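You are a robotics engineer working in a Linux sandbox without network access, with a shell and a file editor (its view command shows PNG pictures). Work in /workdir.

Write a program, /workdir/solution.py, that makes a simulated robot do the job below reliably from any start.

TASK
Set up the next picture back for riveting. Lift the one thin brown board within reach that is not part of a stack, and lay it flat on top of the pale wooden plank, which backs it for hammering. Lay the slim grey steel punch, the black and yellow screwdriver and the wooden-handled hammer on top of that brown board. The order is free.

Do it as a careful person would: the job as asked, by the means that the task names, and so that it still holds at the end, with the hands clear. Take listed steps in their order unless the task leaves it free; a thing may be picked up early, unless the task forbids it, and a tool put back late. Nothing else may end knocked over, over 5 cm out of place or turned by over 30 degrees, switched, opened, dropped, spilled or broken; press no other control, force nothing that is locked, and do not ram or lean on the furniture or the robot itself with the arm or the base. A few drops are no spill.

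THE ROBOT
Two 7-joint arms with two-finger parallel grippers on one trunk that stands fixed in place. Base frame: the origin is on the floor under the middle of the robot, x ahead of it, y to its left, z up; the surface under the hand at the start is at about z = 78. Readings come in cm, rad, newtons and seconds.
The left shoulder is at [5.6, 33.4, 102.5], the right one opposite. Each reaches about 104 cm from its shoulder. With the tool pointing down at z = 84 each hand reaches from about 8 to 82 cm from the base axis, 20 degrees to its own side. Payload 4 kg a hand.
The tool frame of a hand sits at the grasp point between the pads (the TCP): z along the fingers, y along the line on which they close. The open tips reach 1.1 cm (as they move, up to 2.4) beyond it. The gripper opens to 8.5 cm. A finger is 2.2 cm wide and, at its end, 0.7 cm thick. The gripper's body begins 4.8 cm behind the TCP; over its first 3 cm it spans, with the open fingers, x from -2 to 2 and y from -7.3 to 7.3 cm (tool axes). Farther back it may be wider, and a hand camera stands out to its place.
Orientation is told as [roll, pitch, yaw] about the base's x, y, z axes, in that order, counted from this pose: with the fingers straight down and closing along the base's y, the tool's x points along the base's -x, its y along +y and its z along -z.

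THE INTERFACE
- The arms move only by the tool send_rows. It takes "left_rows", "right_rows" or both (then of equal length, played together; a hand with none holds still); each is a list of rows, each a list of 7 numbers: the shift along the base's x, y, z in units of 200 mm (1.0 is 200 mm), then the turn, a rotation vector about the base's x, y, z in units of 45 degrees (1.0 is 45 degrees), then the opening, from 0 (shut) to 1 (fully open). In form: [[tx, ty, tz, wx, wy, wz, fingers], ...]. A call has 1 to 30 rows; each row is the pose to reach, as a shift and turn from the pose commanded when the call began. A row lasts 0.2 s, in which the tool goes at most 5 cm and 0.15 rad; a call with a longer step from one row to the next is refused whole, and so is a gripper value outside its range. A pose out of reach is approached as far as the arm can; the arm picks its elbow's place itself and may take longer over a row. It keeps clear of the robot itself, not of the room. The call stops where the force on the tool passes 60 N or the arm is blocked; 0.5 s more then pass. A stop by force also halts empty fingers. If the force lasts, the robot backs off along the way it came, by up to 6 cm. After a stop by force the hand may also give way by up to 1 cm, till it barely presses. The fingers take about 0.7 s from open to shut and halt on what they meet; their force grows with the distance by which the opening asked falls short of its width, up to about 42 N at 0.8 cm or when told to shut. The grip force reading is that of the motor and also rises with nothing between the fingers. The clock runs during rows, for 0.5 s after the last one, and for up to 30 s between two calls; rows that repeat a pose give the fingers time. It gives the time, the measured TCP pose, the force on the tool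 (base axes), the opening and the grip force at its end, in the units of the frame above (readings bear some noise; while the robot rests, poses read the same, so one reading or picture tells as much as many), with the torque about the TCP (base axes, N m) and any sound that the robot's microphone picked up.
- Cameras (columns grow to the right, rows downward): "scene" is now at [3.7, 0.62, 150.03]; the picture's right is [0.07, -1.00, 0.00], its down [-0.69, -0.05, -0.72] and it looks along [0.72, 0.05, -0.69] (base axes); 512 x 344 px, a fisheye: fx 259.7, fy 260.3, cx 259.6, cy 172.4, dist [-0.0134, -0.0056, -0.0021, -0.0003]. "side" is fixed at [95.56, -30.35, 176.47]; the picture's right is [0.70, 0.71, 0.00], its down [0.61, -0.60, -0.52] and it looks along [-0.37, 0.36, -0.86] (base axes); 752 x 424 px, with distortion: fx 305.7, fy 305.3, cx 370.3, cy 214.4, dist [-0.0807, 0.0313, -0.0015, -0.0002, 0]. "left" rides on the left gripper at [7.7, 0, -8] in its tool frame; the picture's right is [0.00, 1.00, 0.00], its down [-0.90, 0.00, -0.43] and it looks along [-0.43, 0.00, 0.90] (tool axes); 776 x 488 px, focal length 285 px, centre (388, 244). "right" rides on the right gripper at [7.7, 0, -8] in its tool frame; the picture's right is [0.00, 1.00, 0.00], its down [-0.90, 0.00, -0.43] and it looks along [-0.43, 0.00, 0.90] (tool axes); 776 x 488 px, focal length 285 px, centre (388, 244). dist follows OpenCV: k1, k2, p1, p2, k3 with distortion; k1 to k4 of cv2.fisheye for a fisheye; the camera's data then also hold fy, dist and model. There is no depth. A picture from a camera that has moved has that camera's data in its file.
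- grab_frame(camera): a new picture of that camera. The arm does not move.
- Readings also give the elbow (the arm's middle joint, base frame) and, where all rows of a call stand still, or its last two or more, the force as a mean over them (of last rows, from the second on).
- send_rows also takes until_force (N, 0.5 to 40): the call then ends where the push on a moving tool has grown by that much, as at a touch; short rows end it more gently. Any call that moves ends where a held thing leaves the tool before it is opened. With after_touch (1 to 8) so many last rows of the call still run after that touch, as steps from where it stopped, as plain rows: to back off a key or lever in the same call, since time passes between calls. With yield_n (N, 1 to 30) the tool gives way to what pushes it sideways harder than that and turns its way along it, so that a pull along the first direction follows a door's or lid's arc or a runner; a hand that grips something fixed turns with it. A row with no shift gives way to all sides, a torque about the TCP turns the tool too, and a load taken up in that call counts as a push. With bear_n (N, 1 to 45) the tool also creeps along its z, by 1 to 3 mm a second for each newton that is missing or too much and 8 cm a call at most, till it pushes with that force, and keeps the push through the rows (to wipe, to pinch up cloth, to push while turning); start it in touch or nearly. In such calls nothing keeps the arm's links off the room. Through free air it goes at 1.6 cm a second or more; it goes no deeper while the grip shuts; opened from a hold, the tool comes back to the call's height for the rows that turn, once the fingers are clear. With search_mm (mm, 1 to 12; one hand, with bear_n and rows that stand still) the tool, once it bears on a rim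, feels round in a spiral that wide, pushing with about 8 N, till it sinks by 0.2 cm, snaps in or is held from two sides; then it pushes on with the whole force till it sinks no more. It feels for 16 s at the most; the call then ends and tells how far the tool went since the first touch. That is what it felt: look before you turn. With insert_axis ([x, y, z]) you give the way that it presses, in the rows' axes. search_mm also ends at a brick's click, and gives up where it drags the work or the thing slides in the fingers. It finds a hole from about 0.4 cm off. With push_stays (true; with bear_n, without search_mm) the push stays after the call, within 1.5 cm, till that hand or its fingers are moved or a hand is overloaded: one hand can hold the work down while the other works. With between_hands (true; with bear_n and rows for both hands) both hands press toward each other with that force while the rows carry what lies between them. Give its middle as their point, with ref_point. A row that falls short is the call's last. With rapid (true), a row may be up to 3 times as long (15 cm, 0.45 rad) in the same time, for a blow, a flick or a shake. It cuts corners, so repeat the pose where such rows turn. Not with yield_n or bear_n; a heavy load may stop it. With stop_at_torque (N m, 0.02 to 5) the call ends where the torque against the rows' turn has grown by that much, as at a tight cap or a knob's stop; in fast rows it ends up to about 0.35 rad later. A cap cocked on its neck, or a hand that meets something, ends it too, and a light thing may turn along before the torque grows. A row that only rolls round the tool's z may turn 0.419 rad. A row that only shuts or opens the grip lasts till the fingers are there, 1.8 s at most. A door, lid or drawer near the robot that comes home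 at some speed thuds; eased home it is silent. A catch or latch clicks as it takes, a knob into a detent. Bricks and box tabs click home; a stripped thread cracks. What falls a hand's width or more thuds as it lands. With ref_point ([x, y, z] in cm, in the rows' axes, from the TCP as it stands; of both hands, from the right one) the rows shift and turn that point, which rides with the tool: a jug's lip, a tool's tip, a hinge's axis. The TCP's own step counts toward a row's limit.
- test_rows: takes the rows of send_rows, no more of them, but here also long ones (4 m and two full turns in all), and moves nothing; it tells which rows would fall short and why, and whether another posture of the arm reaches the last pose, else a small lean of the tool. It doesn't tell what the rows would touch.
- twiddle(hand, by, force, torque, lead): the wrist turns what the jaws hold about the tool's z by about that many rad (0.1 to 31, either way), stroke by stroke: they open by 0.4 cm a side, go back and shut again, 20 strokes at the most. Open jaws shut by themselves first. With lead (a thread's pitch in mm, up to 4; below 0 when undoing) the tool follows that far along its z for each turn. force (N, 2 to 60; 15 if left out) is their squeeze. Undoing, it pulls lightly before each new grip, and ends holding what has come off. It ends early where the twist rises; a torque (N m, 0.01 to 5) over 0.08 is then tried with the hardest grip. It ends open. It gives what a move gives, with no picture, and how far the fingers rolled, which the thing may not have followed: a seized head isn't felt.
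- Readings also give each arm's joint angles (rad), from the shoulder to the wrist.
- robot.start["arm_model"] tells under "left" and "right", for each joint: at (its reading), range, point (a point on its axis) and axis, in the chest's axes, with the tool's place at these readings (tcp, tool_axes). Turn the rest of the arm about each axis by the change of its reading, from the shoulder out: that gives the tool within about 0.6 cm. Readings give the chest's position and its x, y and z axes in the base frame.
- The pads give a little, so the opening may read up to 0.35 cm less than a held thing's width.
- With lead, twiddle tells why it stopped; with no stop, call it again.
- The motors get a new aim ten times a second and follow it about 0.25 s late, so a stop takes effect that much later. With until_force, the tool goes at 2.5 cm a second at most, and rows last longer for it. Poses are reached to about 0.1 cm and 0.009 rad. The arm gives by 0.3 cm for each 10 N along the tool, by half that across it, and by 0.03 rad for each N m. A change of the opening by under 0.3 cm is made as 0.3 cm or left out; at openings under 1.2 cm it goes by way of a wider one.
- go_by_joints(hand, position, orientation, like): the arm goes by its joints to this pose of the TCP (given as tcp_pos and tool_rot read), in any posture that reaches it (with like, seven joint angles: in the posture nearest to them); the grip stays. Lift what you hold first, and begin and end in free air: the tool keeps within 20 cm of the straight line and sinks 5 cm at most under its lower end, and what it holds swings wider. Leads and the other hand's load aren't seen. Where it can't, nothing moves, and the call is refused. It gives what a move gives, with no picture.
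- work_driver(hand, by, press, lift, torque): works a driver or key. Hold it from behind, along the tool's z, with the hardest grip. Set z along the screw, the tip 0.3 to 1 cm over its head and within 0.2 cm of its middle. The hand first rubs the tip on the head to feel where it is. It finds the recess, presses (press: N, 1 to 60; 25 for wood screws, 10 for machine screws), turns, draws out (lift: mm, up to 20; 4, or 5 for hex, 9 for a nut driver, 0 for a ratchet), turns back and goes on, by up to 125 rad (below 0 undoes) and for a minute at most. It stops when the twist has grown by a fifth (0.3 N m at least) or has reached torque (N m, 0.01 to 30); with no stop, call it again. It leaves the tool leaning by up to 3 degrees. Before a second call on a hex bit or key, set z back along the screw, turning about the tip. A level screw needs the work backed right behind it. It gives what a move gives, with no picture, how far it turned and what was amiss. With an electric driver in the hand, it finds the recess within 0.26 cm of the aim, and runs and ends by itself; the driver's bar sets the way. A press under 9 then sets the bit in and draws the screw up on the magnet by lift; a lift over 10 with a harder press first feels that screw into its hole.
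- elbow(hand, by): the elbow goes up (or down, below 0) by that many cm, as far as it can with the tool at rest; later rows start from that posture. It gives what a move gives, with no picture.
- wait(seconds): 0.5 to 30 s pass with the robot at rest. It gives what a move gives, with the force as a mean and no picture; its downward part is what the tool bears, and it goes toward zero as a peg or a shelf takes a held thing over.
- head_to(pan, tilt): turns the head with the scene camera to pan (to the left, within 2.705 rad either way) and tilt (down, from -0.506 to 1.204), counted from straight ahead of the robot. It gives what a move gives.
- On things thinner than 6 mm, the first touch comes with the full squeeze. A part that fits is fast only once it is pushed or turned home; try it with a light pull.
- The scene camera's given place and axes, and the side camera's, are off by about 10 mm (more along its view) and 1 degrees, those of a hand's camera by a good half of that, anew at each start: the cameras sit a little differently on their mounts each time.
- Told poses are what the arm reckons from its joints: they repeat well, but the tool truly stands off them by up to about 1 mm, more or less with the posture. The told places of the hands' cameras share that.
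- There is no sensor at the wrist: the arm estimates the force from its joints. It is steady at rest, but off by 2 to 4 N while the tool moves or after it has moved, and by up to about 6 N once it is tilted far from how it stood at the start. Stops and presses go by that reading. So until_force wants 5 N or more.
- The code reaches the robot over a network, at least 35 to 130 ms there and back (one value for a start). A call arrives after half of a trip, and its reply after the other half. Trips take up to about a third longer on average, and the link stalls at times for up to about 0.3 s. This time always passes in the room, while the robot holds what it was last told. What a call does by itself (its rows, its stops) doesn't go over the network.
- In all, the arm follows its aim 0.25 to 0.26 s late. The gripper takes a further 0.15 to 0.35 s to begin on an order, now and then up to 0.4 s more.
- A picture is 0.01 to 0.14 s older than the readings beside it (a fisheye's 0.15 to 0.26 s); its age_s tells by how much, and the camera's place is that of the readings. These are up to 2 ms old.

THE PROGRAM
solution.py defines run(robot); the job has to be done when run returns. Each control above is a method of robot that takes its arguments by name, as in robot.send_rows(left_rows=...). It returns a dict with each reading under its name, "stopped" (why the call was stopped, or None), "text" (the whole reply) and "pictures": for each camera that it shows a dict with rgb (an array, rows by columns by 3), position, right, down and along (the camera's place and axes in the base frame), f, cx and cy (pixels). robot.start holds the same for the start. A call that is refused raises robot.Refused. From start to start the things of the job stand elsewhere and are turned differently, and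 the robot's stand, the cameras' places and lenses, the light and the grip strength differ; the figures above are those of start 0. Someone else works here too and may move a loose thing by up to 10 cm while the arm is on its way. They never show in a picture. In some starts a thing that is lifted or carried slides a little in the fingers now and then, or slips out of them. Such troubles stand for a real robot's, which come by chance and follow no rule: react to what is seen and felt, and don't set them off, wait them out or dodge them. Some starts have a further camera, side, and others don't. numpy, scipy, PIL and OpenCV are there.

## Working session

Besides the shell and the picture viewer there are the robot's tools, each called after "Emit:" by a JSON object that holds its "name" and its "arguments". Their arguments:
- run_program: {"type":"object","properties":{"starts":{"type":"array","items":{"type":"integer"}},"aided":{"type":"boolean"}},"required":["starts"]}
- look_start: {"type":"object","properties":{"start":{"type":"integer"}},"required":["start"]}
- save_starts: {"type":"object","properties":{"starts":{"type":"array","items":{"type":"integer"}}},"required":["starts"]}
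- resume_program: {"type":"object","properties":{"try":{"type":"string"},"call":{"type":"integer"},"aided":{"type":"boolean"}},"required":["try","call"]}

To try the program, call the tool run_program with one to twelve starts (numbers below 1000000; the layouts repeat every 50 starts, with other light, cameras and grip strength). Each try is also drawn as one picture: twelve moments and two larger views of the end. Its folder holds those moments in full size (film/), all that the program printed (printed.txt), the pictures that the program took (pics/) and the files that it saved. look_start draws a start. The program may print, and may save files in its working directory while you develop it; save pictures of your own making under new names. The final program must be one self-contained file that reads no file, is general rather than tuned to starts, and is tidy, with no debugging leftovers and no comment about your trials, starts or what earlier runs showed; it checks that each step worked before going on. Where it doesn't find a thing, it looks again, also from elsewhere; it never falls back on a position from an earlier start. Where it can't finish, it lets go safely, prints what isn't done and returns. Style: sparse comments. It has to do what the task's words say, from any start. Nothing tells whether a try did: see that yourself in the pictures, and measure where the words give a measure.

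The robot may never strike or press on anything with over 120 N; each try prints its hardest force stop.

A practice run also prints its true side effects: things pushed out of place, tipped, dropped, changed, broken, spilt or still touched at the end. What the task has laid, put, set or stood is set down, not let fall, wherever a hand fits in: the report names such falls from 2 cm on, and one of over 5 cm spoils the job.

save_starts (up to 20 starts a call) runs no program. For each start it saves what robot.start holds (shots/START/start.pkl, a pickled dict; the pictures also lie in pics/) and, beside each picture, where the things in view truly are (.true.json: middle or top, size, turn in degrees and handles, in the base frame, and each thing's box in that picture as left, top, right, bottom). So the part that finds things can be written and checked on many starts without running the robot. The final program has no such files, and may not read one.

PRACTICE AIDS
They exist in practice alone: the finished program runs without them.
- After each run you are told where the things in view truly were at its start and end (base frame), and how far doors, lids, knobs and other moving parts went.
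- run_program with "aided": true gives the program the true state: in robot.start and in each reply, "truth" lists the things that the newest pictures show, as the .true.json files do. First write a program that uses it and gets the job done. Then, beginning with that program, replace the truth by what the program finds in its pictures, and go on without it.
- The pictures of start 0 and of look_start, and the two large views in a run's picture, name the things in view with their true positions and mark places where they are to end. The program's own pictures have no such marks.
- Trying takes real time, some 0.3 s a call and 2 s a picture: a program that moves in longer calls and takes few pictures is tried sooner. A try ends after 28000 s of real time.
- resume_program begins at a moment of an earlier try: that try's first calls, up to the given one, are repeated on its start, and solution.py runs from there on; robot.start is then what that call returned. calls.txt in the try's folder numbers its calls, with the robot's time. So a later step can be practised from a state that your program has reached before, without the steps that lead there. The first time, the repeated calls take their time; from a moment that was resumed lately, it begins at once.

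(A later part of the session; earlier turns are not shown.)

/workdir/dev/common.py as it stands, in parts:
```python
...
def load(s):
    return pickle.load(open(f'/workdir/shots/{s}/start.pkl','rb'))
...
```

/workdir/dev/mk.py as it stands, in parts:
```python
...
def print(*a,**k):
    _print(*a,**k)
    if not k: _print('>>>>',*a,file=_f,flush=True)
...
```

Emit:
{"name": "run_program", "arguments": {"starts": [124,125,126,127,128,129,130,131,132,133,134,135]}}

```text
start 124: the program ran to its end; ended at 417 s after 249 calls; force stops 0; side effects: none; picture: runs/035_start124/film.png
truly, at the start (base frame, cm): work board middle [67.0, 23.0, 87.4], turned -90.0 degrees; scrap plank middle [35.0, 37.6, 78.6], turned -65.0 degrees; nail punch middle [46.1, -18.9, 78.5], turned -97.0 degrees; screwdriver middle [86.3, -21.2, 78.9], turned 141.0 degrees; hammer middle [76.3, -0.1, 79.2], turned -88.0 degrees; picture hanger middle [66.3, 0.7, 78.1], turned -150.0 degrees; hand cleaner tub middle [67.0, 23.0, 82.5], turned -90.0 degrees
truly, at the end (base frame, cm): work board middle [35.7, 38.5, 79.3], turned -65.0 degrees; scrap plank middle [35.0, 37.6, 78.6], turned -65.0 degrees; nail punch middle [39.1, 35.4, 80.0], turned 115.0 degrees; screwdriver middle [43.9, 34.5, 80.3], turned -66.0 degrees; hammer middle [31.7, 36.3, 80.7], turned -65.0 degrees; lid middle [67.0, 23.0, 86.8], turned -90.0 degrees; hand cleaner tub middle [67.0, 23.0, 82.5], turned -90.0 degrees; paint brush middle [34.0, 80.0, 78.8], turned -82.0 degrees; ink pad middle [59.0, 59.0, 78.8], turned -90.0 degrees
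truly, parts that move: picture hanger ring turns from 0 (shut) to 100 (open) degrees: -2.9 at the start, -2.9 to -2.9 on the way, -2.9 at the end; picture hanger ring turns from 0 (shut) to 100 (open) degrees: 26.7 at the start, 26.6 to 26.7 on the way, 26.6 at the end; picture hanger ring turns from 0 (shut) to 100 (open) degrees: -6.9 at the start, -6.9 to -6.6 on the way, -6.6 at the end; picture hanger ring turns from 0 (shut) to 100 (open) degrees: 29.5 at the start, 29.5 to 29.6 on the way, 29.6 at the end; picture hanger ring turns from 0 (shut) to 100 (open) degrees: 5.9 at the start, 5.9 to 5.9 on the way, 5.9 at the end; picture hanger ring turns from 0 (shut) to 100 (open) degrees: -2.9 at the start, -2.9 to -2.9 on the way, -2.9 at the end; picture hanger ring turns from 0 (shut) to 100 (open) degrees: 18.8 at the start, 18.8 to 18.8 on the way, 18.8 at the end; picture hanger ring turns from 0 (shut) to 100 (open) degrees: 26.6 at the start, 26.6 to 26.6 on the way, 26.6 at the end
Trying again: the screwdriver did not come along.
Trying again: the screwdriver did not come along.
The board and the three tools are in place.

start 125: the program ran to its end; ended at 368 s after 230 calls; force stops 0; side effects: none; picture: runs/035_start125/film.png
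truly, at the start (base frame, cm): work board middle [72.0, 23.0, 87.4], turned -90.0 degrees; scrap plank middle [41.9, 22.6, 78.6], turned -94.0 degrees; nail punch middle [42.1, -23.2, 78.5], turned 49.0 degrees; screwdriver middle [102.6, -2.4, 78.9], turned 35.0 degrees; hammer middle [50.2, -0.9, 79.2], turned 171.0 degrees; hand cleaner tub middle [72.0, 23.0, 82.5], turned -90.0 degrees; picture hanger middle [71.3, 0.7, 78.1], turned -150.0 degrees
truly, at the end (base frame, cm): work board middle [41.8, 22.7, 79.3], turned -94.0 degrees; scrap plank middle [41.9, 22.6, 78.6], turned -94.0 degrees; nail punch middle [43.6, 22.4, 80.0], turned 86.0 degrees; screwdriver middle [47.7, 22.4, 80.4], turned 86.0 degrees; hammer middle [37.2, 22.2, 80.7], turned -95.0 degrees; paint brush middle [39.0, 80.0, 78.8], turned -82.0 degrees; hand cleaner tub middle [72.0, 23.0, 82.5], turned -90.0 degrees
truly, parts that move: picture hanger ring turns from 0 (shut) to 100 (open) degrees: -2.9 at the start, -2.9 to -2.9 on the way, -2.9 at the end; picture hanger ring turns from 0 (shut) to 100 (open) degrees: 26.7 at the start, 26.7 to 26.7 on the way, 26.7 at the end; picture hanger ring turns from 0 (shut) to 100 (open) degrees: -6.9 at the start, -6.9 to -6.9 on the way, -6.9 at the end; picture hanger ring turns from 0 (shut) to 100 (open) degrees: 29.5 at the start, 29.5 to 29.5 on the way, 29.5 at the end; picture hanger ring turns from 0 (shut) to 100 (open) degrees: 5.9 at the start, 5.9 to 5.9 on the way, 5.9 at the end; picture hanger ring turns from 0 (shut) to 100 (open) degrees: -2.9 at the start, -2.9 to -2.9 on the way, -2.9 at the end; picture hanger ring turns from 0 (shut) to 100 (open) degrees: 26.6 at the start, 26.6 to 26.6 on the way, 26.6 at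 the end; picture hanger ring turns from 0 (shut) to 100 (open) degrees: 10.4 at the start, 10.4 to 10.4 on the way, 10.4 at the end
Trying again: the screwdriver left the fingers.
The board and the three tools are in place.

start 126: the program ran to its end; ended at 322 s after 192 calls; force stops 0; side effects: none; picture: runs/035_start126/film.png
truly, at the start (base frame, cm): work board middle [77.0, 23.0, 87.4], turned -90.0 degrees; scrap plank middle [47.4, 10.5, 78.6], turned -80.0 degrees; nail punch middle [41.8, -23.6, 78.5], turned -32.0 degrees; screwdriver middle [104.9, 0.0, 78.9], turned 0.0 degrees; hammer middle [68.1, -23.9, 79.2], turned -134.0 degrees; hand cleaner tub middle [77.0, 23.0, 82.5], turned -90.0 degrees
truly, at the end (base frame, cm): work board middle [47.0, 10.5, 79.3], turned -79.0 degrees; scrap plank middle [47.4, 10.5, 78.6], turned -80.0 degrees; nail punch middle [49.0, 10.9, 80.0], turned 100.0 degrees; screwdriver middle [53.1, 11.5, 80.4], turned 98.0 degrees; hammer middle [42.1, 10.1, 80.7], turned 100.0 degrees; lid middle [77.0, 23.0, 86.8], turned -90.0 degrees; paint brush middle [44.0, 80.0, 78.8], turned -82.0 degrees; hand cleaner tub middle [77.0, 23.0, 82.5], turned -90.0 degrees
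truly, parts that move: picture hanger ring turns from 0 (shut) to 100 (open) degrees: -2.9 at the start, -2.9 to -2.9 on the way, -2.9 at the end; picture hanger ring turns from 0 (shut) to 100 (open) degrees: -2.9 at the start, -2.9 to -2.9 on the way, -2.9 at the end; picture hanger ring turns from 0 (shut) to 100 (open) degrees: 26.7 at the start, 26.7 to 26.7 on the way, 26.7 at the end; picture hanger ring turns from 0 (shut) to 100 (open) degrees: 5.9 at the start, 5.9 to 5.9 on the way, 5.9 at the end; picture hanger ring turns from 0 (shut) to 100 (open) degrees: 29.5 at the start, 29.5 to 29.5 on the way, 29.5 at the end; picture hanger ring turns from 0 (shut) to 100 (open) degrees: -6.9 at the start, -6.9 to -6.9 on the way, -6.9 at the end
Trying again: the hand did not get to the screwdriver.
The board and the three tools are in place.

start 127: the program ran to its end; ended at 310 s after 182 calls; force stops 0; side effects: none; picture: runs/035_start127/film.png
truly, at the start (base frame, cm): work board middle [67.0, 23.0, 87.4], turned -90.0 degrees; scrap plank middle [40.0, 15.9, 78.6], turned -95.0 degrees; nail punch middle [36.9, -18.1, 78.5], turned -85.0 degrees; screwdriver middle [67.1, -6.5, 78.9], turned -11.0 degrees; hammer middle [58.5, -36.3, 79.2], turned -103.0 degrees; hand cleaner tub middle [67.0, 23.0, 82.5], turned -90.0 degrees; picture hanger middle [66.3, 0.7, 78.1], turned -150.0 degrees; ink pad middle [59.0, 59.0, 78.8], turned -90.0 degrees
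truly, at the end (base frame, cm): work board middle [39.9, 16.1, 79.3], turned -88.0 degrees; scrap plank middle [40.0, 15.9, 78.6], turned -95.0 degrees; nail punch middle [41.8, 16.1, 80.0], turned 92.0 degrees; screwdriver middle [46.3, 16.0, 80.3], turned 91.0 degrees; hammer middle [35.0, 15.8, 80.7], turned 92.0 degrees; paint brush middle [34.0, 80.0, 78.8], turned -82.0 degrees; hand cleaner tub middle [67.0, 23.0, 82.5], turned -90.0 degrees; picture hanger middle [66.3, 0.7, 78.1], turned -150.0 degrees
truly, parts that move: picture hanger ring turns from 0 (shut) to 100 (open) degrees: -2.9 at the start, -2.9 to -2.9 on the way, -2.9 at the end; picture hanger ring turns from 0 (shut) to 100 (open) degrees: 26.7 at the start, 26.7 to 26.7 on the way, 26.7 at the end; picture hanger ring turns from 0 (shut) to 100 (open) degrees: -6.9 at the start, -6.9 to -6.9 on the way, -6.9 at the end; picture hanger ring turns from 0 (shut) to 100 (open) degrees: 29.5 at the start, 29.5 to 29.5 on the way, 29.5 at the end; picture hanger ring turns from 0 (shut) to 100 (open) degrees: 5.9 at the start, 5.9 to 5.9 on the way, 5.9 at the end; picture hanger ring turns from 0 (shut) to 100 (open) degrees: -2.9 at the start, -2.9 to -2.9 on the way, -2.9 at the end
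The board and the three tools are in place.

start 128: the program ran to its end; ended at 311 s after 194 calls; force stops 0; side effects: none; picture: runs/035_start128/film.png
truly, at the start (base frame, cm): work board middle [72.0, 23.0, 87.4], turned -90.0 degrees; scrap plank middle [43.0, 31.5, 78.6], turned 175.0 degrees; nail punch middle [39.8, 0.0, 78.5], turned 160.0 degrees; screwdriver middle [61.9, -34.4, 78.9], turned -47.0 degrees; hammer middle [62.9, -12.4, 79.2], turned -160.0 degrees; hand cleaner tub middle [72.0, 23.0, 82.5], turned -90.0 degrees; ink pad middle [64.0, 59.0, 78.8], turned -90.0 degrees; picture hanger middle [71.3, 0.7, 78.1], turned -150.0 degrees
truly, at the end (base frame, cm): work board middle [42.9, 31.8, 79.3], turned -82.0 degrees; scrap plank middle [43.0, 31.5, 78.6], turned 175.0 degrees; nail punch middle [44.6, 31.8, 80.0], turned 98.0 degrees; screwdriver middle [48.8, 32.3, 80.4], turned 98.0 degrees; hammer middle [38.3, 30.8, 80.7], turned -82.0 degrees; lid middle [72.0, 23.0, 86.8], turned -90.0 degrees; hand cleaner tub middle [72.0, 23.0, 82.5], turned -90.0 degrees; paint brush middle [39.0, 80.0, 78.8], turned -82.0 degrees
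truly, parts that move: picture hanger ring turns from 0 (shut) to 100 (open) degrees: -2.9 at the start, -2.9 to -2.9 on the way, -2.9 at the end; picture hanger ring turns from 0 (shut) to 100 (open) degrees: 26.7 at the start, 26.7 to 26.7 on the way, 26.7 at the end; picture hanger ring turns from 0 (shut) to 100 (open) degrees: 29.5 at the start, 29.5 to 29.5 on the way, 29.5 at the end; picture hanger ring turns from 0 (shut) to 100 (open) degrees: 5.9 at the start, 5.9 to 5.9 on the way, 5.9 at the end; picture hanger ring turns from 0 (shut) to 100 (open) degrees: -2.9 at the start, -2.9 to -2.9 on the way, -2.9 at the end; picture hanger ring turns from 0 (shut) to 100 (open) degrees: 26.6 at the start, 26.6 to 26.6 on the way, 26.6 at the end
Trying again: the screwdriver is no longer between the fingers.
The board and the three tools are in place.

start 129: the program ran to its end; ended at 469 s after 294 calls; force stops 0; side effects: none; picture: runs/035_start129/film.png
truly, at the start (base frame, cm): work board middle [67.0, 23.0, 87.4], turned -90.0 degrees; scrap plank middle [38.1, 21.5, 78.6], turned -90.0 degrees; nail punch middle [44.4, -19.8, 78.5], turned -112.0 degrees; screwdriver middle [80.8, -14.5, 78.9], turned -70.0 degrees; hammer middle [63.4, -22.8, 79.2], turned -99.0 degrees; hand cleaner tub middle [67.0, 23.0, 82.5], turned -90.0 degrees; picture hanger middle [66.3, 0.7, 78.1], turned -150.0 degrees
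truly, at the end (base frame, cm): work board middle [38.1, 21.5, 79.3], turned -88.0 degrees; scrap plank middle [38.1, 21.5, 78.6], turned -90.0 degrees; nail punch middle [39.8, 21.9, 80.0], turned 92.0 degrees; screwdriver middle [44.1, 21.7, 80.4], turned -88.0 degrees; hammer middle [33.2, 21.0, 80.7], turned 91.0 degrees; paint brush middle [34.0, 80.0, 78.8], turned -82.0 degrees; hand cleaner tub middle [67.0, 23.0, 82.5], turned -90.0 degrees; glue bottle middle [34.0, 96.0, 86.7], turned -80.0 degrees
truly, parts that move: picture hanger ring turns from 0 (shut) to 100 (open) degrees: -2.9 at the start, -6.9 to -2.9 on the way, -2.9 at the end; picture hanger ring turns from 0 (shut) to 100 (open) degrees: 26.7 at the start, 26.7 to 26.7 on the way, 26.7 at the end; picture hanger ring turns from 0 (shut) to 100 (open) degrees: -6.9 at the start, -6.9 to -6.9 on the way, -6.9 at the end; picture hanger ring turns from 0 (shut) to 100 (open) degrees: 29.5 at the start, 29.5 to 29.5 on the way, 29.5 at the end; picture hanger ring turns from 0 (shut) to 100 (open) degrees: 5.9 at the start, 5.9 to 5.9 on the way, 5.9 at the end; picture hanger ring turns from 0 (shut) to 100 (open) degrees: -2.9 at the start, -2.9 to -2.9 on the way, -2.9 at the end; picture hanger ring turns from 0 (shut) to 100 (open) degrees: 26.6 at the start, 26.6 to 26.6 on the way, 26.6 at the end; picture hanger ring turns from 0 (shut) to 100 (open) degrees: 18.8 at the start, 18.8 to 18.8 on the way, 18.8 at the end
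Trying again: the hammer did not come along.
Trying again: the screwdriver did not come along.
Trying again: the move was cut short.
The board and the three tools are in place.

start 130: the program ran to its end; ended at 327 s after 202 calls; force stops 0; side effects: none; picture: runs/035_start130/film.png
truly, at the start (base frame, cm): work board middle [77.0, 18.0, 87.4], turned -90.0 degrees; scrap plank middle [51.6, 27.6, 78.6], turned -32.0 degrees; nail punch middle [64.6, -23.3, 78.5], turned 13.0 degrees; screwdriver middle [96.6, -0.1, 78.9], turned 29.0 degrees; hammer middle [65.3, -4.2, 79.2], turned 98.0 degrees; hand cleaner tub middle [77.0, 18.0, 82.5], turned -90.0 degrees; ink pad middle [69.0, 54.0, 78.8], turned -90.0 degrees; picture hanger middle [76.3, -4.3, 78.1], turned -150.0 degrees
truly, at the end (base frame, cm): work board middle [51.2, 29.6, 79.3], turned -77.0 degrees; scrap plank middle [51.6, 27.6, 78.6], turned -32.0 degrees; nail punch middle [54.0, 26.0, 80.0], turned 104.0 degrees; screwdriver middle [57.7, 28.9, 80.4], turned 102.0 degrees; hammer middle [46.4, 28.3, 80.7], turned 103.0 degrees; hand cleaner tub middle [77.0, 18.0, 82.5], turned -90.0 degrees; paint brush middle [44.0, 75.0, 78.8], turned -82.0 degrees
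truly, parts that move: picture hanger ring turns from 0 (shut) to 100 (open) degrees: -2.9 at the start, -2.9 to -2.9 on the way, -2.9 at the end; picture hanger ring turns from 0 (shut) to 100 (open) degrees: -2.9 at the start, -2.9 to -2.9 on the way, -2.9 at the end; picture hanger ring turns from 0 (shut) to 100 (open) degrees: 26.7 at the start, 26.7 to 26.7 on the way, 26.7 at the end; picture hanger ring turns from 0 (shut) to 100 (open) degrees: 5.9 at the start, 5.9 to 5.9 on the way, 5.9 at the end; picture hanger ring turns from 0 (shut) to 100 (open) degrees: 29.5 at the start, 29.5 to 29.5 on the way, 29.5 at the end; picture hanger ring turns from 0 (shut) to 100 (open) degrees: -6.9 at the start, -6.9 to -6.9 on the way, -6.9 at the end
Trying again: the hammer is no longer between the fingers.
The board and the three tools are in place.

start 131: the program ran to its end; ended at 329 s after 200 calls; force stops 0; side effects: none; picture: runs/035_start131/film.png
truly, at the start (base frame, cm): work board middle [77.0, 18.0, 87.4], turned -90.0 degrees; scrap plank middle [48.8, 29.8, 78.6], turned 21.0 degrees; nail punch middle [48.6, -32.7, 78.5], turned -24.0 degrees; screwdriver middle [87.6, -17.5, 78.9], turned 113.0 degrees; hammer middle [67.3, -26.9, 79.2], turned -172.0 degrees; paint brush middle [44.0, 75.0, 78.8], turned -82.0 degrees; glue bottle middle [44.0, 91.0, 86.7], turned -80.0 degrees; rubber stamp middle [65.0, 80.0, 81.9], turned -90.0 degrees; ink pad middle [69.0, 54.0, 78.8], turned -90.0 degrees; picture hanger middle [76.3, -4.3, 78.1], turned -150.0 degrees; sanding block middle [44.0, 105.0, 79.5], turned -70.0 degrees
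truly, at the end (base frame, cm): work board middle [48.7, 29.8, 79.3], turned -69.0 degrees; scrap plank middle [48.8, 29.8, 78.6], turned 21.0 degrees; nail punch middle [52.4, 25.1, 80.0], turned -69.0 degrees; screwdriver middle [56.1, 26.2, 80.3], turned -70.0 degrees; hammer middle [45.6, 25.7, 80.7], turned -69.0 degrees; lid middle [77.0, 18.0, 86.8], turned -90.0 degrees; hand cleaner tub middle [77.0, 18.0, 82.5], turned -90.0 degrees; paint brush middle [44.0, 75.0, 78.8], turned -82.0 degrees; ink pad middle [69.0, 54.0, 78.8], turned -90.0 degrees
truly, parts that move: picture hanger ring turns from 0 (shut) to 100 (open) degrees: -2.9 at the start, -2.9 to 29.5 on the way, -2.9 at the end; picture hanger ring turns from 0 (shut) to 100 (open) degrees: 26.7 at the start, 26.7 to 26.7 on the way, 26.7 at the end; picture hanger ring turns from 0 (shut) to 100 (open) degrees: 5.9 at the start, 5.9 to 5.9 on the way, 5.9 at the end; picture hanger ring turns from 0 (shut) to 100 (open) degrees: 29.5 at the start, 29.5 to 29.5 on the way, 29.5 at the end; picture hanger ring turns from 0 (shut) to 100 (open) degrees: -2.9 at the start, -2.9 to -2.9 on the way, -2.9 at the end; picture hanger ring turns from 0 (shut) to 100 (open) degrees: -6.9 at the start, -6.9 to -6.9 on the way, -6.9 at the end; picture hanger ring turns from 0 (shut) to 100 (open) degrees: -13.7 at the start, -13.7 to -13.7 on the way, -13.7 at the end; picture hanger ring turns from 0 (shut) to 100 (open) degrees: 18.8 at the start, 18.8 to 18.8 on the way, 18.8 at the end
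Trying again: the hammer is no longer between the fingers.
Trying again: the hammer is not plain to see where it seemed to be.
The board and the three tools are in place.

start 132: the program ran to its end; ended at 294 s after 183 calls; force stops 0; side effects: none; picture: runs/035_start132/film.png
truly, at the start (base frame, cm): work board middle [72.0, 23.0, 87.4], turned -90.0 degrees; scrap plank middle [39.5, 24.3, 78.6], turned -180.0 degrees; nail punch middle [34.6, -23.9, 78.5], turned 178.0 degrees; screwdriver middle [63.2, -31.1, 78.9], turned 166.0 degrees; hammer middle [83.2, 2.7, 79.2], turned 78.0 degrees; paint brush middle [39.0, 80.0, 78.8], turned -82.0 degrees; picture hanger middle [71.3, 0.7, 78.1], turned -150.0 degrees
truly, at the end (base frame, cm): work board middle [39.5, 24.3, 79.3], turned -88.0 degrees; scrap plank middle [39.5, 24.3, 78.6], turned -180.0 degrees; nail punch middle [41.2, 24.6, 80.0], turned 92.0 degrees; screwdriver middle [45.4, 24.5, 80.4], turned 92.0 degrees; hammer middle [34.4, 24.0, 80.7], turned 92.0 degrees; paint brush middle [39.0, 80.0, 78.8], turned -82.0 degrees
truly, parts that move: picture hanger ring turns from 0 (shut) to 100 (open) degrees: -2.9 at the start, -2.9 to -2.9 on the way, -2.9 at the end; picture hanger ring turns from 0 (shut) to 100 (open) degrees: 26.7 at the start, 26.6 to 26.7 on the way, 26.6 at the end; picture hanger ring turns from 0 (shut) to 100 (open) degrees: -6.9 at the start, -6.9 to -6.9 on the way, -6.9 at the end; picture hanger ring turns from 0 (shut) to 100 (open) degrees: 5.9 at the start, 5.9 to 5.9 on the way, 5.9 at the end; picture hanger ring turns from 0 (shut) to 100 (open) degrees: 29.5 at the start, 29.5 to 29.6 on the way, 29.6 at the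 end; picture hanger ring turns from 0 (shut) to 100 (open) degrees: -2.9 at the start, -2.9 to -2.9 on the way, -2.9 at the end; picture hanger ring turns from 0 (shut) to 100 (open) degrees: 26.6 at the start, 26.6 to 26.6 on the way, 26.6 at the end; picture hanger ring turns from 0 (shut) to 100 (open) degrees: 10.3 at the start, 10.3 to 10.3 on the way, 10.3 at the end
The board and the three tools are in place.

start 133: the program ran to its end; ended at 282 s after 173 calls; force stops 0; side effects: none; picture: runs/035_start133/film.png
truly, at the start (base frame, cm): work board middle [72.0, 23.0, 87.4], turned -90.0 degrees; scrap plank middle [39.8, 6.6, 78.6], turned -66.0 degrees; nail punch middle [60.6, -17.4, 78.5], turned 70.0 degrees; screwdriver middle [74.3, -19.9, 78.9], turned 51.0 degrees; hammer middle [86.3, -1.2, 79.2], turned 18.0 degrees; hand cleaner tub middle [72.0, 23.0, 82.5], turned -90.0 degrees; ink pad middle [64.0, 59.0, 78.8], turned -90.0 degrees
truly, at the end (base frame, cm): work board middle [39.7, 6.7, 79.3], turned -66.0 degrees; scrap plank middle [39.8, 6.6, 78.6], turned -66.0 degrees; nail punch middle [41.1, 7.4, 80.0], turned 114.0 degrees; screwdriver middle [45.0, 9.1, 80.4], turned 114.0 degrees; hammer middle [35.3, 4.5, 80.7], turned 114.0 degrees; paint brush middle [39.0, 80.0, 78.8], turned -82.0 degrees
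truly, parts that move: picture hanger ring turns from 0 (shut) to 100 (open) degrees: -2.9 at the start, -2.9 to -2.9 on the way, -2.9 at the end; picture hanger ring turns from 0 (shut) to 100 (open) degrees: 26.7 at the start, 26.7 to 26.7 on the way, 26.7 at the end; picture hanger ring turns from 0 (shut) to 100 (open) degrees: 29.5 at the start, 29.5 to 29.5 on the way, 29.5 at the end; picture hanger ring turns from 0 (shut) to 100 (open) degrees: 5.9 at the start, 5.9 to 5.9 on the way, 5.9 at the end; picture hanger ring turns from 0 (shut) to 100 (open) degrees: -6.9 at the start, -6.9 to -6.9 on the way, -6.9 at the end; picture hanger ring turns from 0 (shut) to 100 (open) degrees: -2.9 at the start, -2.9 to -2.9 on the way, -2.9 at the end; picture hanger ring turns from 0 (shut) to 100 (open) degrees: 26.6 at the start, 26.6 to 26.6 on the way, 26.6 at the end
The board and the three tools are in place.

start 134: the program ran to its end; ended at 394 s after 239 calls; force stops 0; side effects: hanger on the floor; hanger was pushed out of place; picture: runs/035_start134/film.png
truly, at the start (base frame, cm): work board middle [72.0, 23.0, 87.4], turned -90.0 degrees; scrap plank middle [44.1, 25.3, 78.6], turned -93.0 degrees; nail punch middle [32.6, -24.5, 78.5], turned 103.0 degrees; screwdriver middle [98.3, -12.8, 78.9], turned -54.0 degrees; hammer middle [82.6, -7.8, 79.2], turned -71.0 degrees; hand cleaner tub middle [72.0, 23.0, 82.5], turned -90.0 degrees; picture hanger middle [71.3, 0.7, 78.1], turned -150.0 degrees; ink pad middle [64.0, 59.0, 78.8], turned -90.0 degrees
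truly, at the end (base frame, cm): work board middle [44.4, 25.3, 79.3], turned -94.0 degrees; scrap plank middle [44.1, 25.3, 78.6], turned -93.0 degrees; nail punch middle [46.1, 25.0, 80.0], turned -94.0 degrees; screwdriver middle [50.1, 24.7, 80.3], turned 86.0 degrees; hammer middle [39.6, 25.5, 80.7], turned -94.0 degrees; hand cleaner tub middle [72.0, 23.0, 82.5], turned -90.0 degrees; paint brush middle [39.0, 80.0, 78.8], turned -82.0 degrees
truly, parts that move: picture hanger ring turns from 0 (shut) to 100 (open) degrees: -2.9 at the start, -2.9 to 26.7 on the way, 26.7 at the end; picture hanger ring turns from 0 (shut) to 100 (open) degrees: 26.7 at the start, 26.7 to 26.7 on the way, 26.7 at the end; picture hanger ring turns from 0 (shut) to 100 (open) degrees: -2.9 at the start, -2.9 to -2.9 on the way, -2.9 at the end; picture hanger ring turns from 0 (shut) to 100 (open) degrees: -6.9 at the start, -6.9 to -6.9 on the way, -6.9 at the end; picture hanger ring turns from 0 (shut) to 100 (open) degrees: 29.5 at the start, 29.5 to 29.5 on the way, 29.5 at the end; picture hanger ring turns from 0 (shut) to 100 (open) degrees: 5.9 at the start, 5.9 to 5.9 on the way, 5.9 at the end; picture hanger ring turns from 0 (shut) to 100 (open) degrees: 26.6 at the start, 26.6 to 26.6 on the way, 26.6 at the end; picture hanger ring turns from 0 (shut) to 100 (open) degrees: 10.4 at the start, 10.4 to 10.4 on the way, 10.4 at the end
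Trying again: the hammer did not come along.
Trying again: the screwdriver did not come along.
The board and the three tools are in place.

start 135: the program ran to its end; ended at 397 s after 246 calls; force stops 0; side effects: none; picture: runs/035_start135/film.png
truly, at the start (base frame, cm): work board middle [67.0, 23.0, 87.4], turned -90.0 degrees; scrap plank middle [34.8, 36.3, 78.6], turned -76.0 degrees; nail punch middle [27.2, -18.4, 78.5], turned -51.0 degrees; screwdriver middle [89.1, -5.8, 78.9], turned -5.0 degrees; hammer middle [94.1, -18.0, 79.2], turned 3.0 degrees; hand cleaner tub middle [67.0, 23.0, 82.5], turned -90.0 degrees; picture hanger middle [66.3, 0.7, 78.1], turned -150.0 degrees; ink pad middle [59.0, 59.0, 78.8], turned -90.0 degrees; tile shard middle [74.1, 50.3, 77.5], turned -90.0 degrees
truly, at the end (base frame, cm): work board middle [34.5, 36.7, 79.3], turned -76.0 degrees; scrap plank middle [34.8, 36.3, 78.6], turned -76.0 degrees; nail punch middle [36.5, 36.1, 80.0], turned -77.0 degrees; screwdriver middle [40.7, 37.8, 80.3], turned 102.0 degrees; hammer middle [29.9, 34.9, 80.7], turned 103.0 degrees; lid middle [67.0, 23.0, 86.8], turned -90.0 degrees; paint brush middle [34.0, 80.0, 78.8], turned -82.0 degrees; hand cleaner tub middle [67.0, 23.0, 82.5], turned -90.0 degrees; ink pad middle [59.0, 59.0, 78.8], turned -90.0 degrees; glue bottle middle [34.0, 96.0, 86.7], turned -80.0 degrees
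truly, parts that move: picture hanger ring turns from 0 (shut) to 100 (open) degrees: -2.9 at the start, -2.9 to 26.7 on the way, -2.9 at the end; picture hanger ring turns from 0 (shut) to 100 (open) degrees: 26.7 at the start, 26.7 to 26.7 on the way, 26.7 at the end; picture hanger ring turns from 0 (shut) to 100 (open) degrees: -6.9 at the start, -6.9 to -6.9 on the way, -6.9 at the end; picture hanger ring turns from 0 (shut) to 100 (open) degrees: 29.5 at the start, 29.5 to 29.5 on the way, 29.5 at the end; picture hanger ring turns from 0 (shut) to 100 (open) degrees: 5.9 at the start, 5.9 to 5.9 on the way, 5.9 at the end; picture hanger ring turns from 0 (shut) to 100 (open) degrees: -2.9 at the start, -2.9 to -2.9 on the way, -2.9 at the end; picture hanger ring turns from 0 (shut) to 100 (open) degrees: 18.8 at the start, 18.8 to 18.8 on the way, 18.8 at the end; picture hanger ring turns from 0 (shut) to 100 (open) degrees: 26.6 at the start, 26.6 to 26.6 on the way, 26.6 at the end
Trying again: the move was cut short.
Trying again: the hammer is no longer between the fingers.
Trying again: the move was cut short.
The board and the three tools are in place.
```

View /workdir/runs/035_start134/film.png

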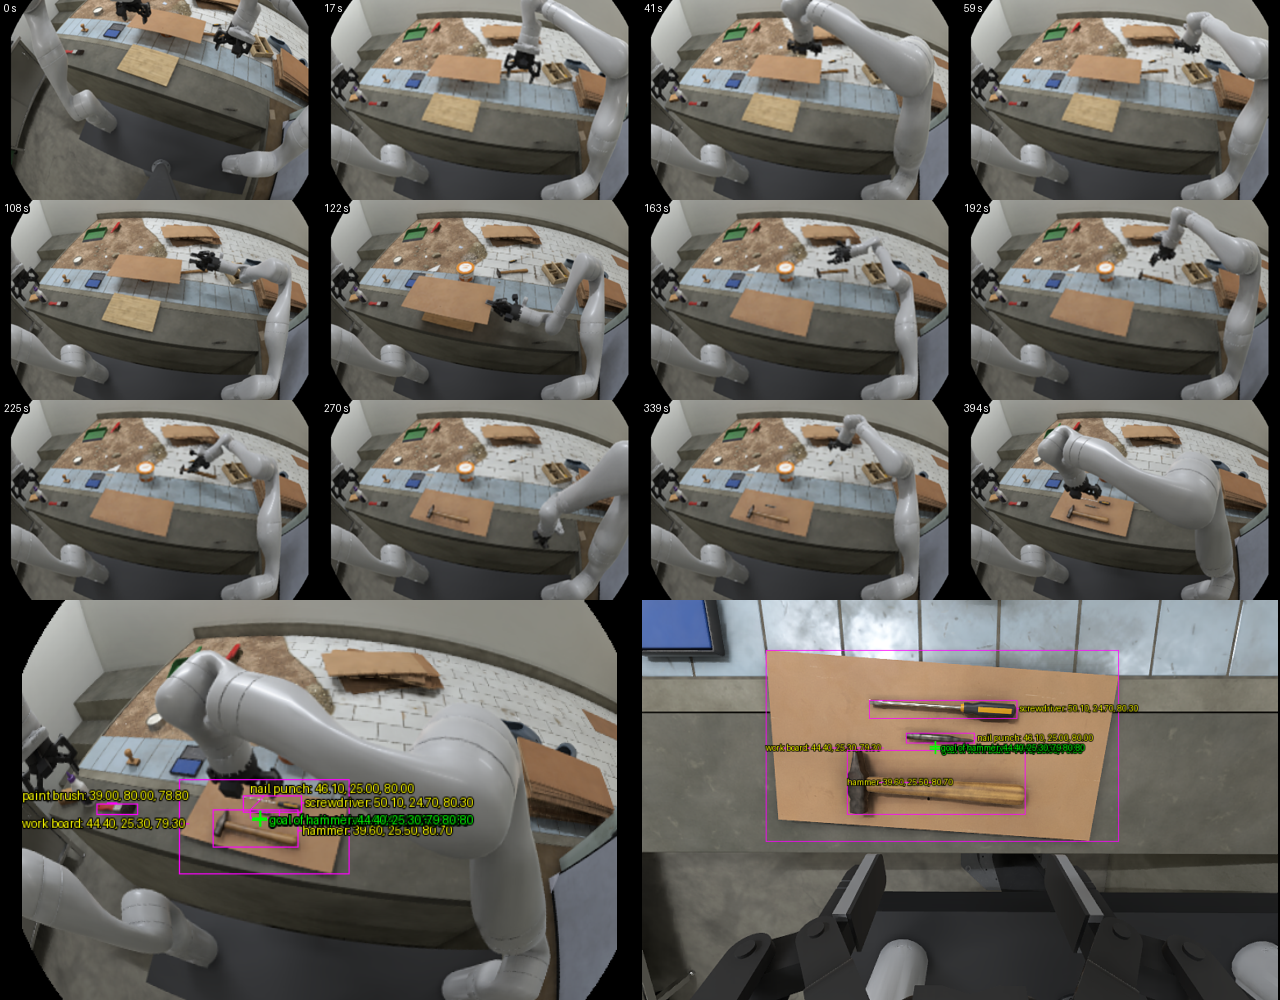

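```bash
cd /workdir/runs/035_start134; ls; ls film; ls pics | grep -v json | tr '\n' ' '; cat printed.txt; cut -c1-170 calls.txt | sed -n 75,240p
```

```text
calls.txt
film
film.png
pics
printed.txt
solution.py
00_0s.png
01_17s.png
02_41s.png
03_59s.png
04_108s.png
05_122s.png
06_163s.png
07_192s.png
08_225s.png
09_270s.png
10_339s.png
11_394s.png
000_left.png 000_right.png 000_scene.png 000_side.png 010_right.png 013_right.png 017_right.png 020_right.png 024_right.png 027_right.png 031_right.png 034_right.png 040_right.png 044_right.png 047_right.png 051_right.png 057_right.png 060_right.png 064_right.png 067_right.png 071_right.png 074_right.png 080_scene.png 083_scene.png 090_scene.png 092_right.png 106_right.png 109_right.png 115_right.png 118_right.png 125_right.png 141_right.png 145_right.png 148_right.png 152_right.png 158_right.png 177_right.png 180_right.png 187_right.png 209_right.png 213_right.png 217_right.png 230_right.png 233_right.png 239_right.png 242_right.png 249_right.png 268_right.png 271_right.png Trying again: the hammer did not come along.
Trying again: the screwdriver did not come along.
The board and the three tools are in place.
75 120.3 s send_rows
76 121.4 s wait
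77 121.5 s grab_frame
78 122.8 s wait
79 122.9 s grab_frame
80 123.9 s send_rows
81 125.5 s send_rows
82 127.2 s send_rows
83 129.0 s send_rows
84 131.4 s send_rows
85 133.8 s send_rows
86 135.2 s send_rows
87 139.1 s send_rows
88 141.0 s go_by_joints
89 141.8 s send_rows
90 142.9 s wait
91 143.1 s grab_frame
92 144.9 s send_rows
93 146.1 s wait
94 146.2 s grab_frame
95 151.7 s send_rows
96 154.0 s go_by_joints
97 154.8 s send_rows
98 155.9 s wait
99 156.0 s grab_frame
100 157.8 s send_rows
101 158.9 s wait
102 159.0 s grab_frame
103 163.3 s send_rows
104 164.9 s go_by_joints
105 165.7 s send_rows
106 167.1 s send_rows
107 168.2 s wait
108 168.4 s grab_frame
109 170.0 s send_rows
110 172.7 s send_rows
111 176.0 s send_rows
112 177.0 s send_rows
113 179.2 s send_rows
114 180.8 s send_rows
115 182.3 s send_rows
116 183.9 s send_rows
117 185.5 s send_rows
118 188.0 s send_rows
119 189.9 s go_by_joints
120 190.7 s send_rows
121 191.8 s wait
122 192.0 s grab_frame
123 193.0 s send_rows
124 194.1 s wait
125 194.2 s grab_frame
126 198.8 s send_rows
127 199.9 s wait
128 200.1 s grab_frame
129 201.1 s send_rows
130 202.2 s wait
131 202.3 s grab_frame
132 207.0 s send_rows
133 208.7 s go_by_joints
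134 209.5 s send_rows
135 211.4 s send_rows
136 212.5 s wait
137 212.7 s grab_frame
138 213.7 s send_rows
139 216.2 s send_rows
140 219.7 s send_rows
141 220.7 s send_rows
142 222.5 s send_rows
143 223.8 s send_rows
144 225.3 s send_rows
145 229.3 s send_rows
146 231.7 s send_rows
147 233.3 s send_rows
148 235.8 s send_rows
149 237.0 s send_rows
150 238.4 s send_rows
151 243.5 s send_rows
152 244.6 s wait
153 244.7 s grab_frame
154 245.9 s send_rows
155 247.0 s wait
156 247.1 s grab_frame
157 256.0 s send_rows
158 258.1 s go_by_joints
159 258.9 s send_rows
160 260.1 s send_rows
161 261.2 s wait
162 261.4 s grab_frame
163 262.2 s send_rows
164 264.1 s send_rows
165 266.8 s send_rows
166 267.6 s send_rows
167 269.6 s send_rows
168 270.8 s send_rows
169 272.1 s send_rows
170 277.6 s send_rows
171 280.5 s go_by_joints
172 281.4 s send_rows
173 283.8 s send_rows
174 286.1 s send_rows
175 287.8 s send_rows
176 289.0 s send_rows
177 291.1 s send_rows
178 295.0 s send_rows
179 298.2 s go_by_joints
180 299.0 s send_rows
181 300.1 s wait
182 300.2 s grab_frame
183 301.5 s send_rows
184 302.6 s wait
185 302.7 s grab_frame
186 306.7 s send_rows
187 308.7 s send_rows
188 309.8 s wait
189 309.9 s grab_frame
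190 310.8 s send_rows
191 312.9 s send_rows
192 316.1 s send_rows
193 317.8 s send_rows
194 320.0 s send_rows
195 321.8 s send_rows
196 323.2 s send_rows
197 325.1 s send_rows
198 326.7 s send_rows
199 328.3 s send_rows
200 329.4 s wait
201 329.6 s grab_frame
202 331.4 s send_rows
203 332.5 s wait
204 332.6 s grab_frame
205 338.6 s send_rows
206 341.4 s go_by_joints
207 342.3 s send_rows
208 343.4 s wait
209 343.5 s grab_frame
210 345.3 s send_rows
211 346.4 s wait
212 346.6 s grab_frame
213 351.5 s send_rows
214 354.1 s go_by_joints
215 354.9 s send_rows
216 356.1 s send_rows
217 357.2 s wait
218 357.3 s grab_frame
219 358.2 s send_rows
220 360.0 s send_rows
221 363.2 s send_rows
222 364.0 s send_rows
223 366.0 s send_rows
224 367.4 s send_rows
225 369.0 s send_rows
226 373.5 s send_rows
227 375.9 s send_rows
228 377.5 s send_rows
229 379.1 s send_rows
230 380.3 s send_rows
231 381.7 s send_rows
232 386.6 s send_rows
233 388.6 s go_by_joints
234 389.4 s send_rows
235 390.5 s wait
236 390.6 s grab_frame
237 392.6 s send_rows
238 393.8 s wait
239 393.9 s grab_frame
```

```bash
cd /workdir/runs/035_start134; cat ../../dev/mont.py | head -30; python - <<'E'
import cv2,numpy as np,json
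names=['118','125','141','148','152','158']
ims=[cv2.imread(f'pics/{n}_right.png') for n in names]
for n,im in zip(names,ims):
    cv2.putText(im,n,(5,25),0,0.8,(0,255,255),2)
    j=json.load(open(f'pics/{n}_right.json')); print(n,{k:j[k] for k in j if k in('position','along')})
cv2.imwrite('/workdir/dev/a.png',np.vstack([np.hstack(ims[i:i+2]) for i in (0,2,4)]))
E
```

```text
import sys,cv2,numpy as np
out=sys.argv[1]; cols=int(sys.argv[2]); sc=float(sys.argv[3]); fs=sys.argv[4:]
ims=[cv2.imread(f) for f in fs]
H=max(i.shape[0] for i in ims); W=max(i.shape[1] for i in ims)
T=[]
for f,i in zip(fs,ims):
    t=np.zeros((H,W,3),np.uint8); t[:i.shape[0],:i.shape[1]]=i
    t=cv2.resize(t,None,fx=sc,fy=sc,interpolation=cv2.INTER_AREA if sc<1 else cv2.INTER_CUBIC)
    p=f.split('/'); cv2.putText(t,(p[1] if len(p)>2 else '')+' '+p[-1][:-4],(5,14),0,0.45,(0,255,255),1); T.append(t)
while len(T)%cols: T.append(np.zeros_like(T[0]))
cv2.imwrite(out,np.vstack([np.hstack(T[i:i+cols]) for i in range(0,len(T),cols)]))
118 {'position': [80.29, -18.39, 109.22], 'along': [0.0385, 0.0656, -0.9971]}
125 {'position': [80.15, -6.71, 95.53], 'along': [0.0419, 0.5379, -0.842]}
141 {'position': [71.02, -4.64, 109.97], 'along': [-0.1287, -0.1279, -0.9834]}
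148 {'position': [72.18, -8.89, 110.46], 'along': [-0.1291, -0.1279, -0.9834]}
152 {'position': [77.15, -13.87, 110.45], 'along': [-0.1289, -0.1279, -0.9834]}
158 {'position': [76.76, -3.19, 96.02], 'along': [0.0192, 0.1626, -0.9865]}
```

View /workdir/dev/a.png

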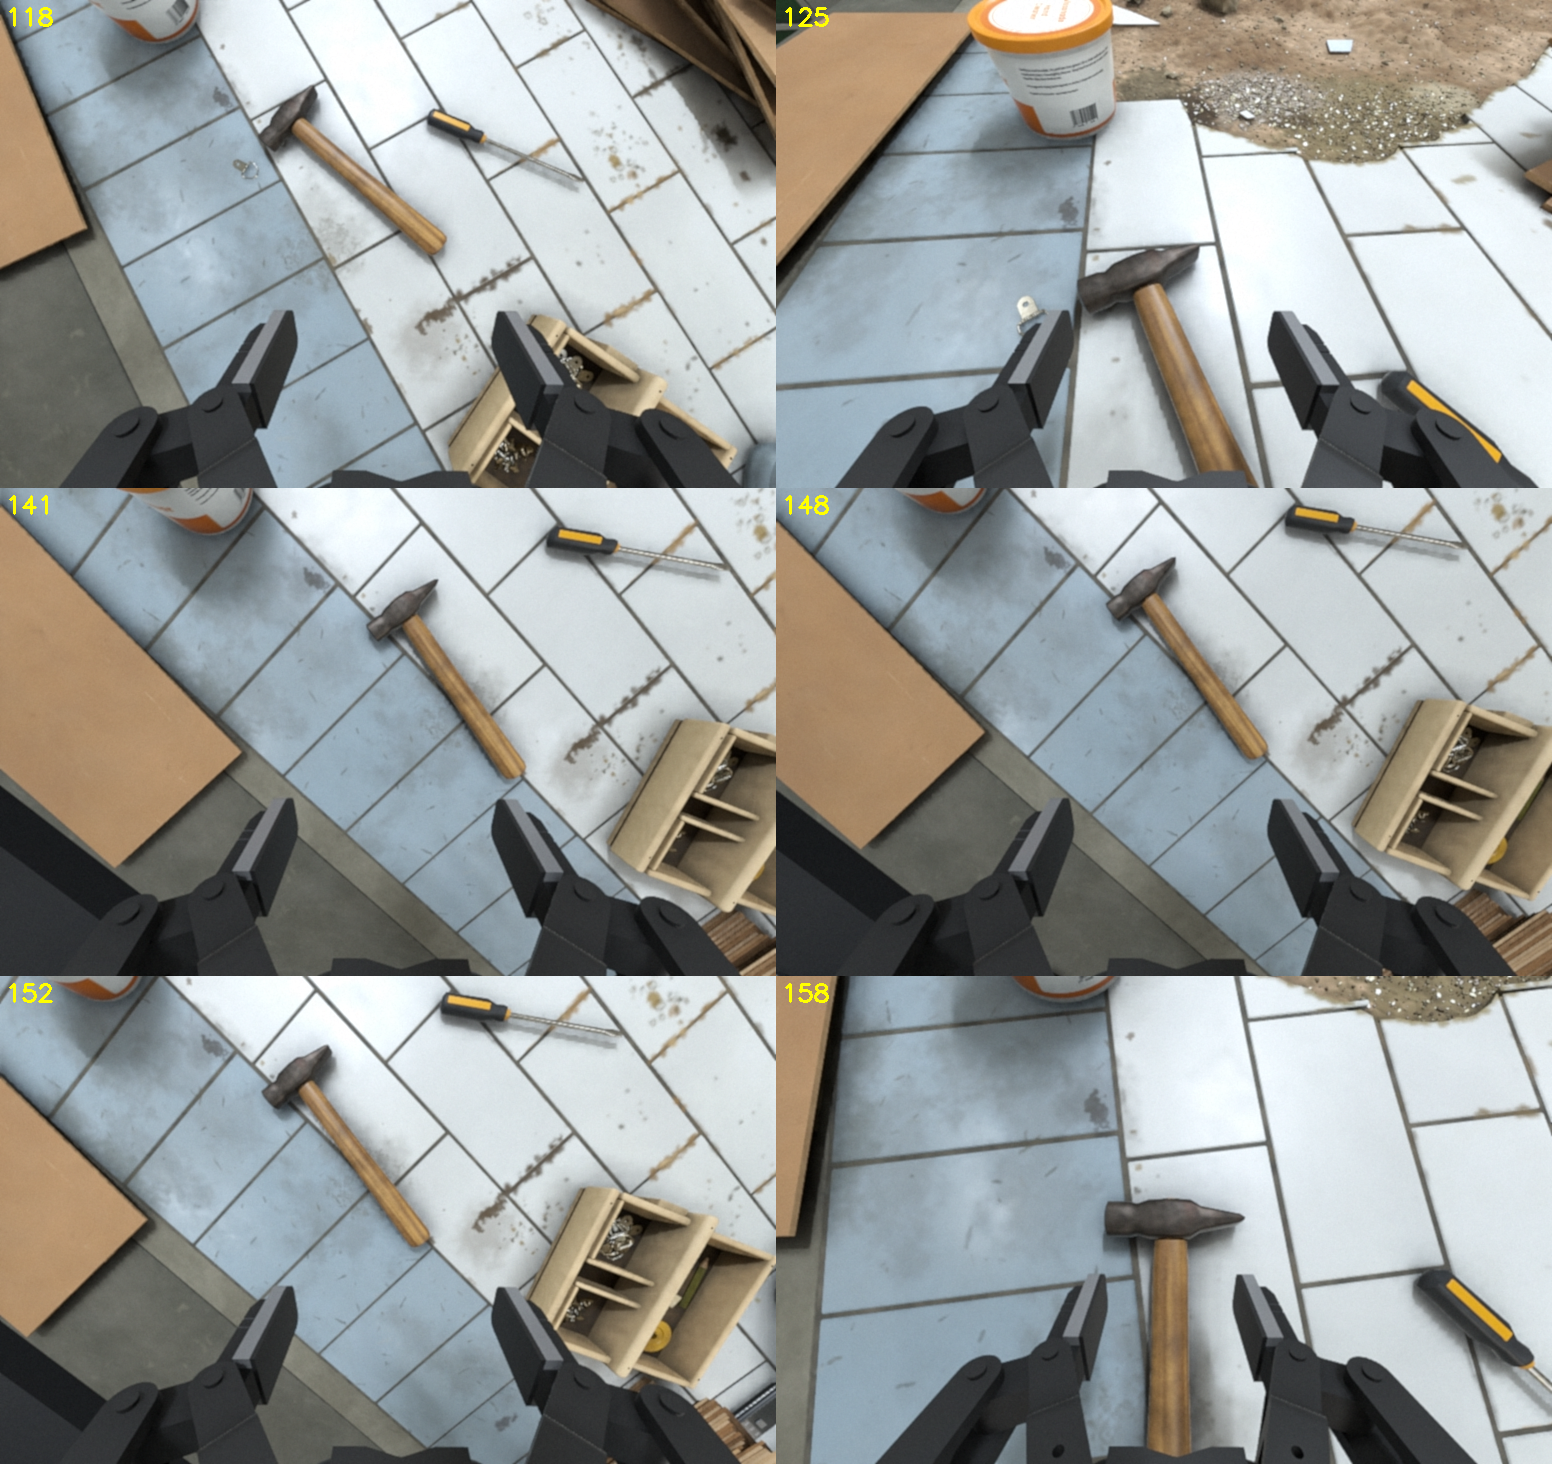

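```bash
cd /workdir; cat > solution.py <<'E'
def run(robot):
    s = robot.start
    print({k: s[k] for k in s if k.startswith("right_") })
    r = robot.grab_frame(camera="right")
    for t in r.get("truth", []):
        if any(w in str(t) for w in ("hammer", "hanger")): print(str(t)[:200])
    robot.grab_frame(camera="side")
E
```

```text
(no output)
```

Emit:
{"name": "resume_program", "arguments": {"try": "035_start134", "call": 114, "aided": true}}

```text
start 134: the program ran to its end; ended at 181 s after 2 calls; force stops 0; side effects: hammer is still touched; picture: runs/036_start134/film.png
truly, at the start (base frame, cm): work board middle [72.0, 23.0, 87.4], turned -90.0 degrees; scrap plank middle [44.1, 25.3, 78.6], turned -93.0 degrees; nail punch middle [32.6, -24.5, 78.5], turned 103.0 degrees; screwdriver middle [98.3, -12.8, 78.9], turned -54.0 degrees; hammer middle [82.6, -7.8, 79.2], turned -71.0 degrees; hand cleaner tub middle [72.0, 23.0, 82.5], turned -90.0 degrees; picture hanger middle [71.3, 0.7, 78.1], turned -150.0 degrees; ink pad middle [64.0, 59.0, 78.8], turned -90.0 degrees
truly, at the end (base frame, cm): work board middle [44.4, 25.3, 79.3], turned -94.0 degrees; scrap plank middle [44.1, 25.3, 78.6], turned -93.0 degrees; nail punch middle [32.6, -24.5, 78.5], turned 103.0 degrees; screwdriver middle [98.3, -12.8, 78.9], turned -54.0 degrees; hammer middle [78.5, -9.0, 80.5], turned -92.0 degrees; picture hanger ring middle [72.1, -0.7, 78.1], turned to -2.9 degrees (shut 0.0, open 100.0); picture hanger middle [71.3, 0.7, 78.1], turned -150.0 degrees; hand cleaner tub middle [72.0, 23.0, 82.5], turned -90.0 degrees; lid middle [72.0, 23.0, 86.8], turned -90.0 degrees; tile shard middle [91.2, 21.7, 77.5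], turned -90.0 degrees; picture hanger middle [90.0, -34.7, 79.3], turned 147.0 degrees; picture hanger ring middle [90.6, -35.7, 80.0], turned to 26.7 degrees (shut 0.0, open 100.0); picture hanger middle [91.9, -36.0, 79.8], turned -90.0 degrees; picture hanger middle [88.5, -37.2, 79.2], turned -125.0 degrees; mortar crumb middle [83.7, 30.9, 77.6], turned -90.0 degrees; wooden caddy middle [88.0, -42.3, 81.2], turned -66.0 degrees
truly, parts that move: picture hanger ring turns from 0 (shut) to 100 (open) degrees: 26.7 at the start, 26.7 to 26.7 on the way, 26.7 at the end; picture hanger ring turns from 0 (shut) to 100 (open) degrees: -2.9 at the start, -2.9 to -2.9 on the way, -2.9 at the end; picture hanger ring turns from 0 (shut) to 100 (open) degrees: 26.7 at the start, 26.7 to 26.7 on the way, 26.7 at the end
{'right_tcp_pos': [78.5, -4.78, 82.33], 'right_tool_rot': [0.002, 1.013, -1.648], 'right_wrist_force': [-0.5, 0.2, -2.3], 'right_torque': [-0.08, -0.02, -0.02], 'right_grip_width': 2.07, 'right_finger_force': 47.1, 'right_joint angles': [-0.002, 1.384, -0.122, 0.572, -0.955, 1.251, 1.831], 'right_elbow': [47.3, -33.6, 110.29]}
{'name': 'hammer', 'centre': [78.5, -9.0, 80.5], 'size': [23.4, 8.4, 2.4], 'yaw': -92.0, 'tilt': 2, 'foot_top_z': [79.1, 81.8], 'handles': [[78.2, -13.5, 80.5]]}
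{'name': 'picture hanger ring', 'centre': [72.1, -0.7, 78.1], 'moves': 'turns', 'axis': [-0.87, -0.5, 0.0], 'pivot': [71.7, 0.1, 78.1], 'now': -2.9, 'shut_open': [0.0, 100.0]}
{'name': 'picture hanger', 'centre': [71.3, 0.7, 78.1], 'size': [1.1, 1.8, 0.3], 'yaw': -150.0, 'tilt': 0, 'foot_top_z': [78.0, 78.3]}
{'name': 'picture hanger', 'centre': [90.0, -34.7, 79.3], 'size': [1.1, 1.8, 0.3], 'yaw': 147.0, 'tilt': 18, 'foot_top_z': [78.9, 79.7]}
{'name': 'picture hanger ring', 'centre': [90.6, -35.7, 80.0], 'moves': 'turns', 'axis': [-0.93, 0.23, -0.28], 'pivot': [90.4, -36.6, 80.0], 'now': 26.7, 'shut_open': [0.0, 100.0]}
{'name': 'picture hanger', 'centre': [91.9, -36.0, 79.8], 'size': [1.1, 1.8, 0.3], 'yaw': -90.0, 'tilt': 172, 'foot_top_z': [79.5, 80.0]}
{'name': 'picture hanger', 'centre': [88.5, -37.2, 79.2], 'size': [1.1, 1.8, 0.3], 'yaw': -125.0, 'tilt': 26, 'foot_top_z': [78.7, 79.7]}
```

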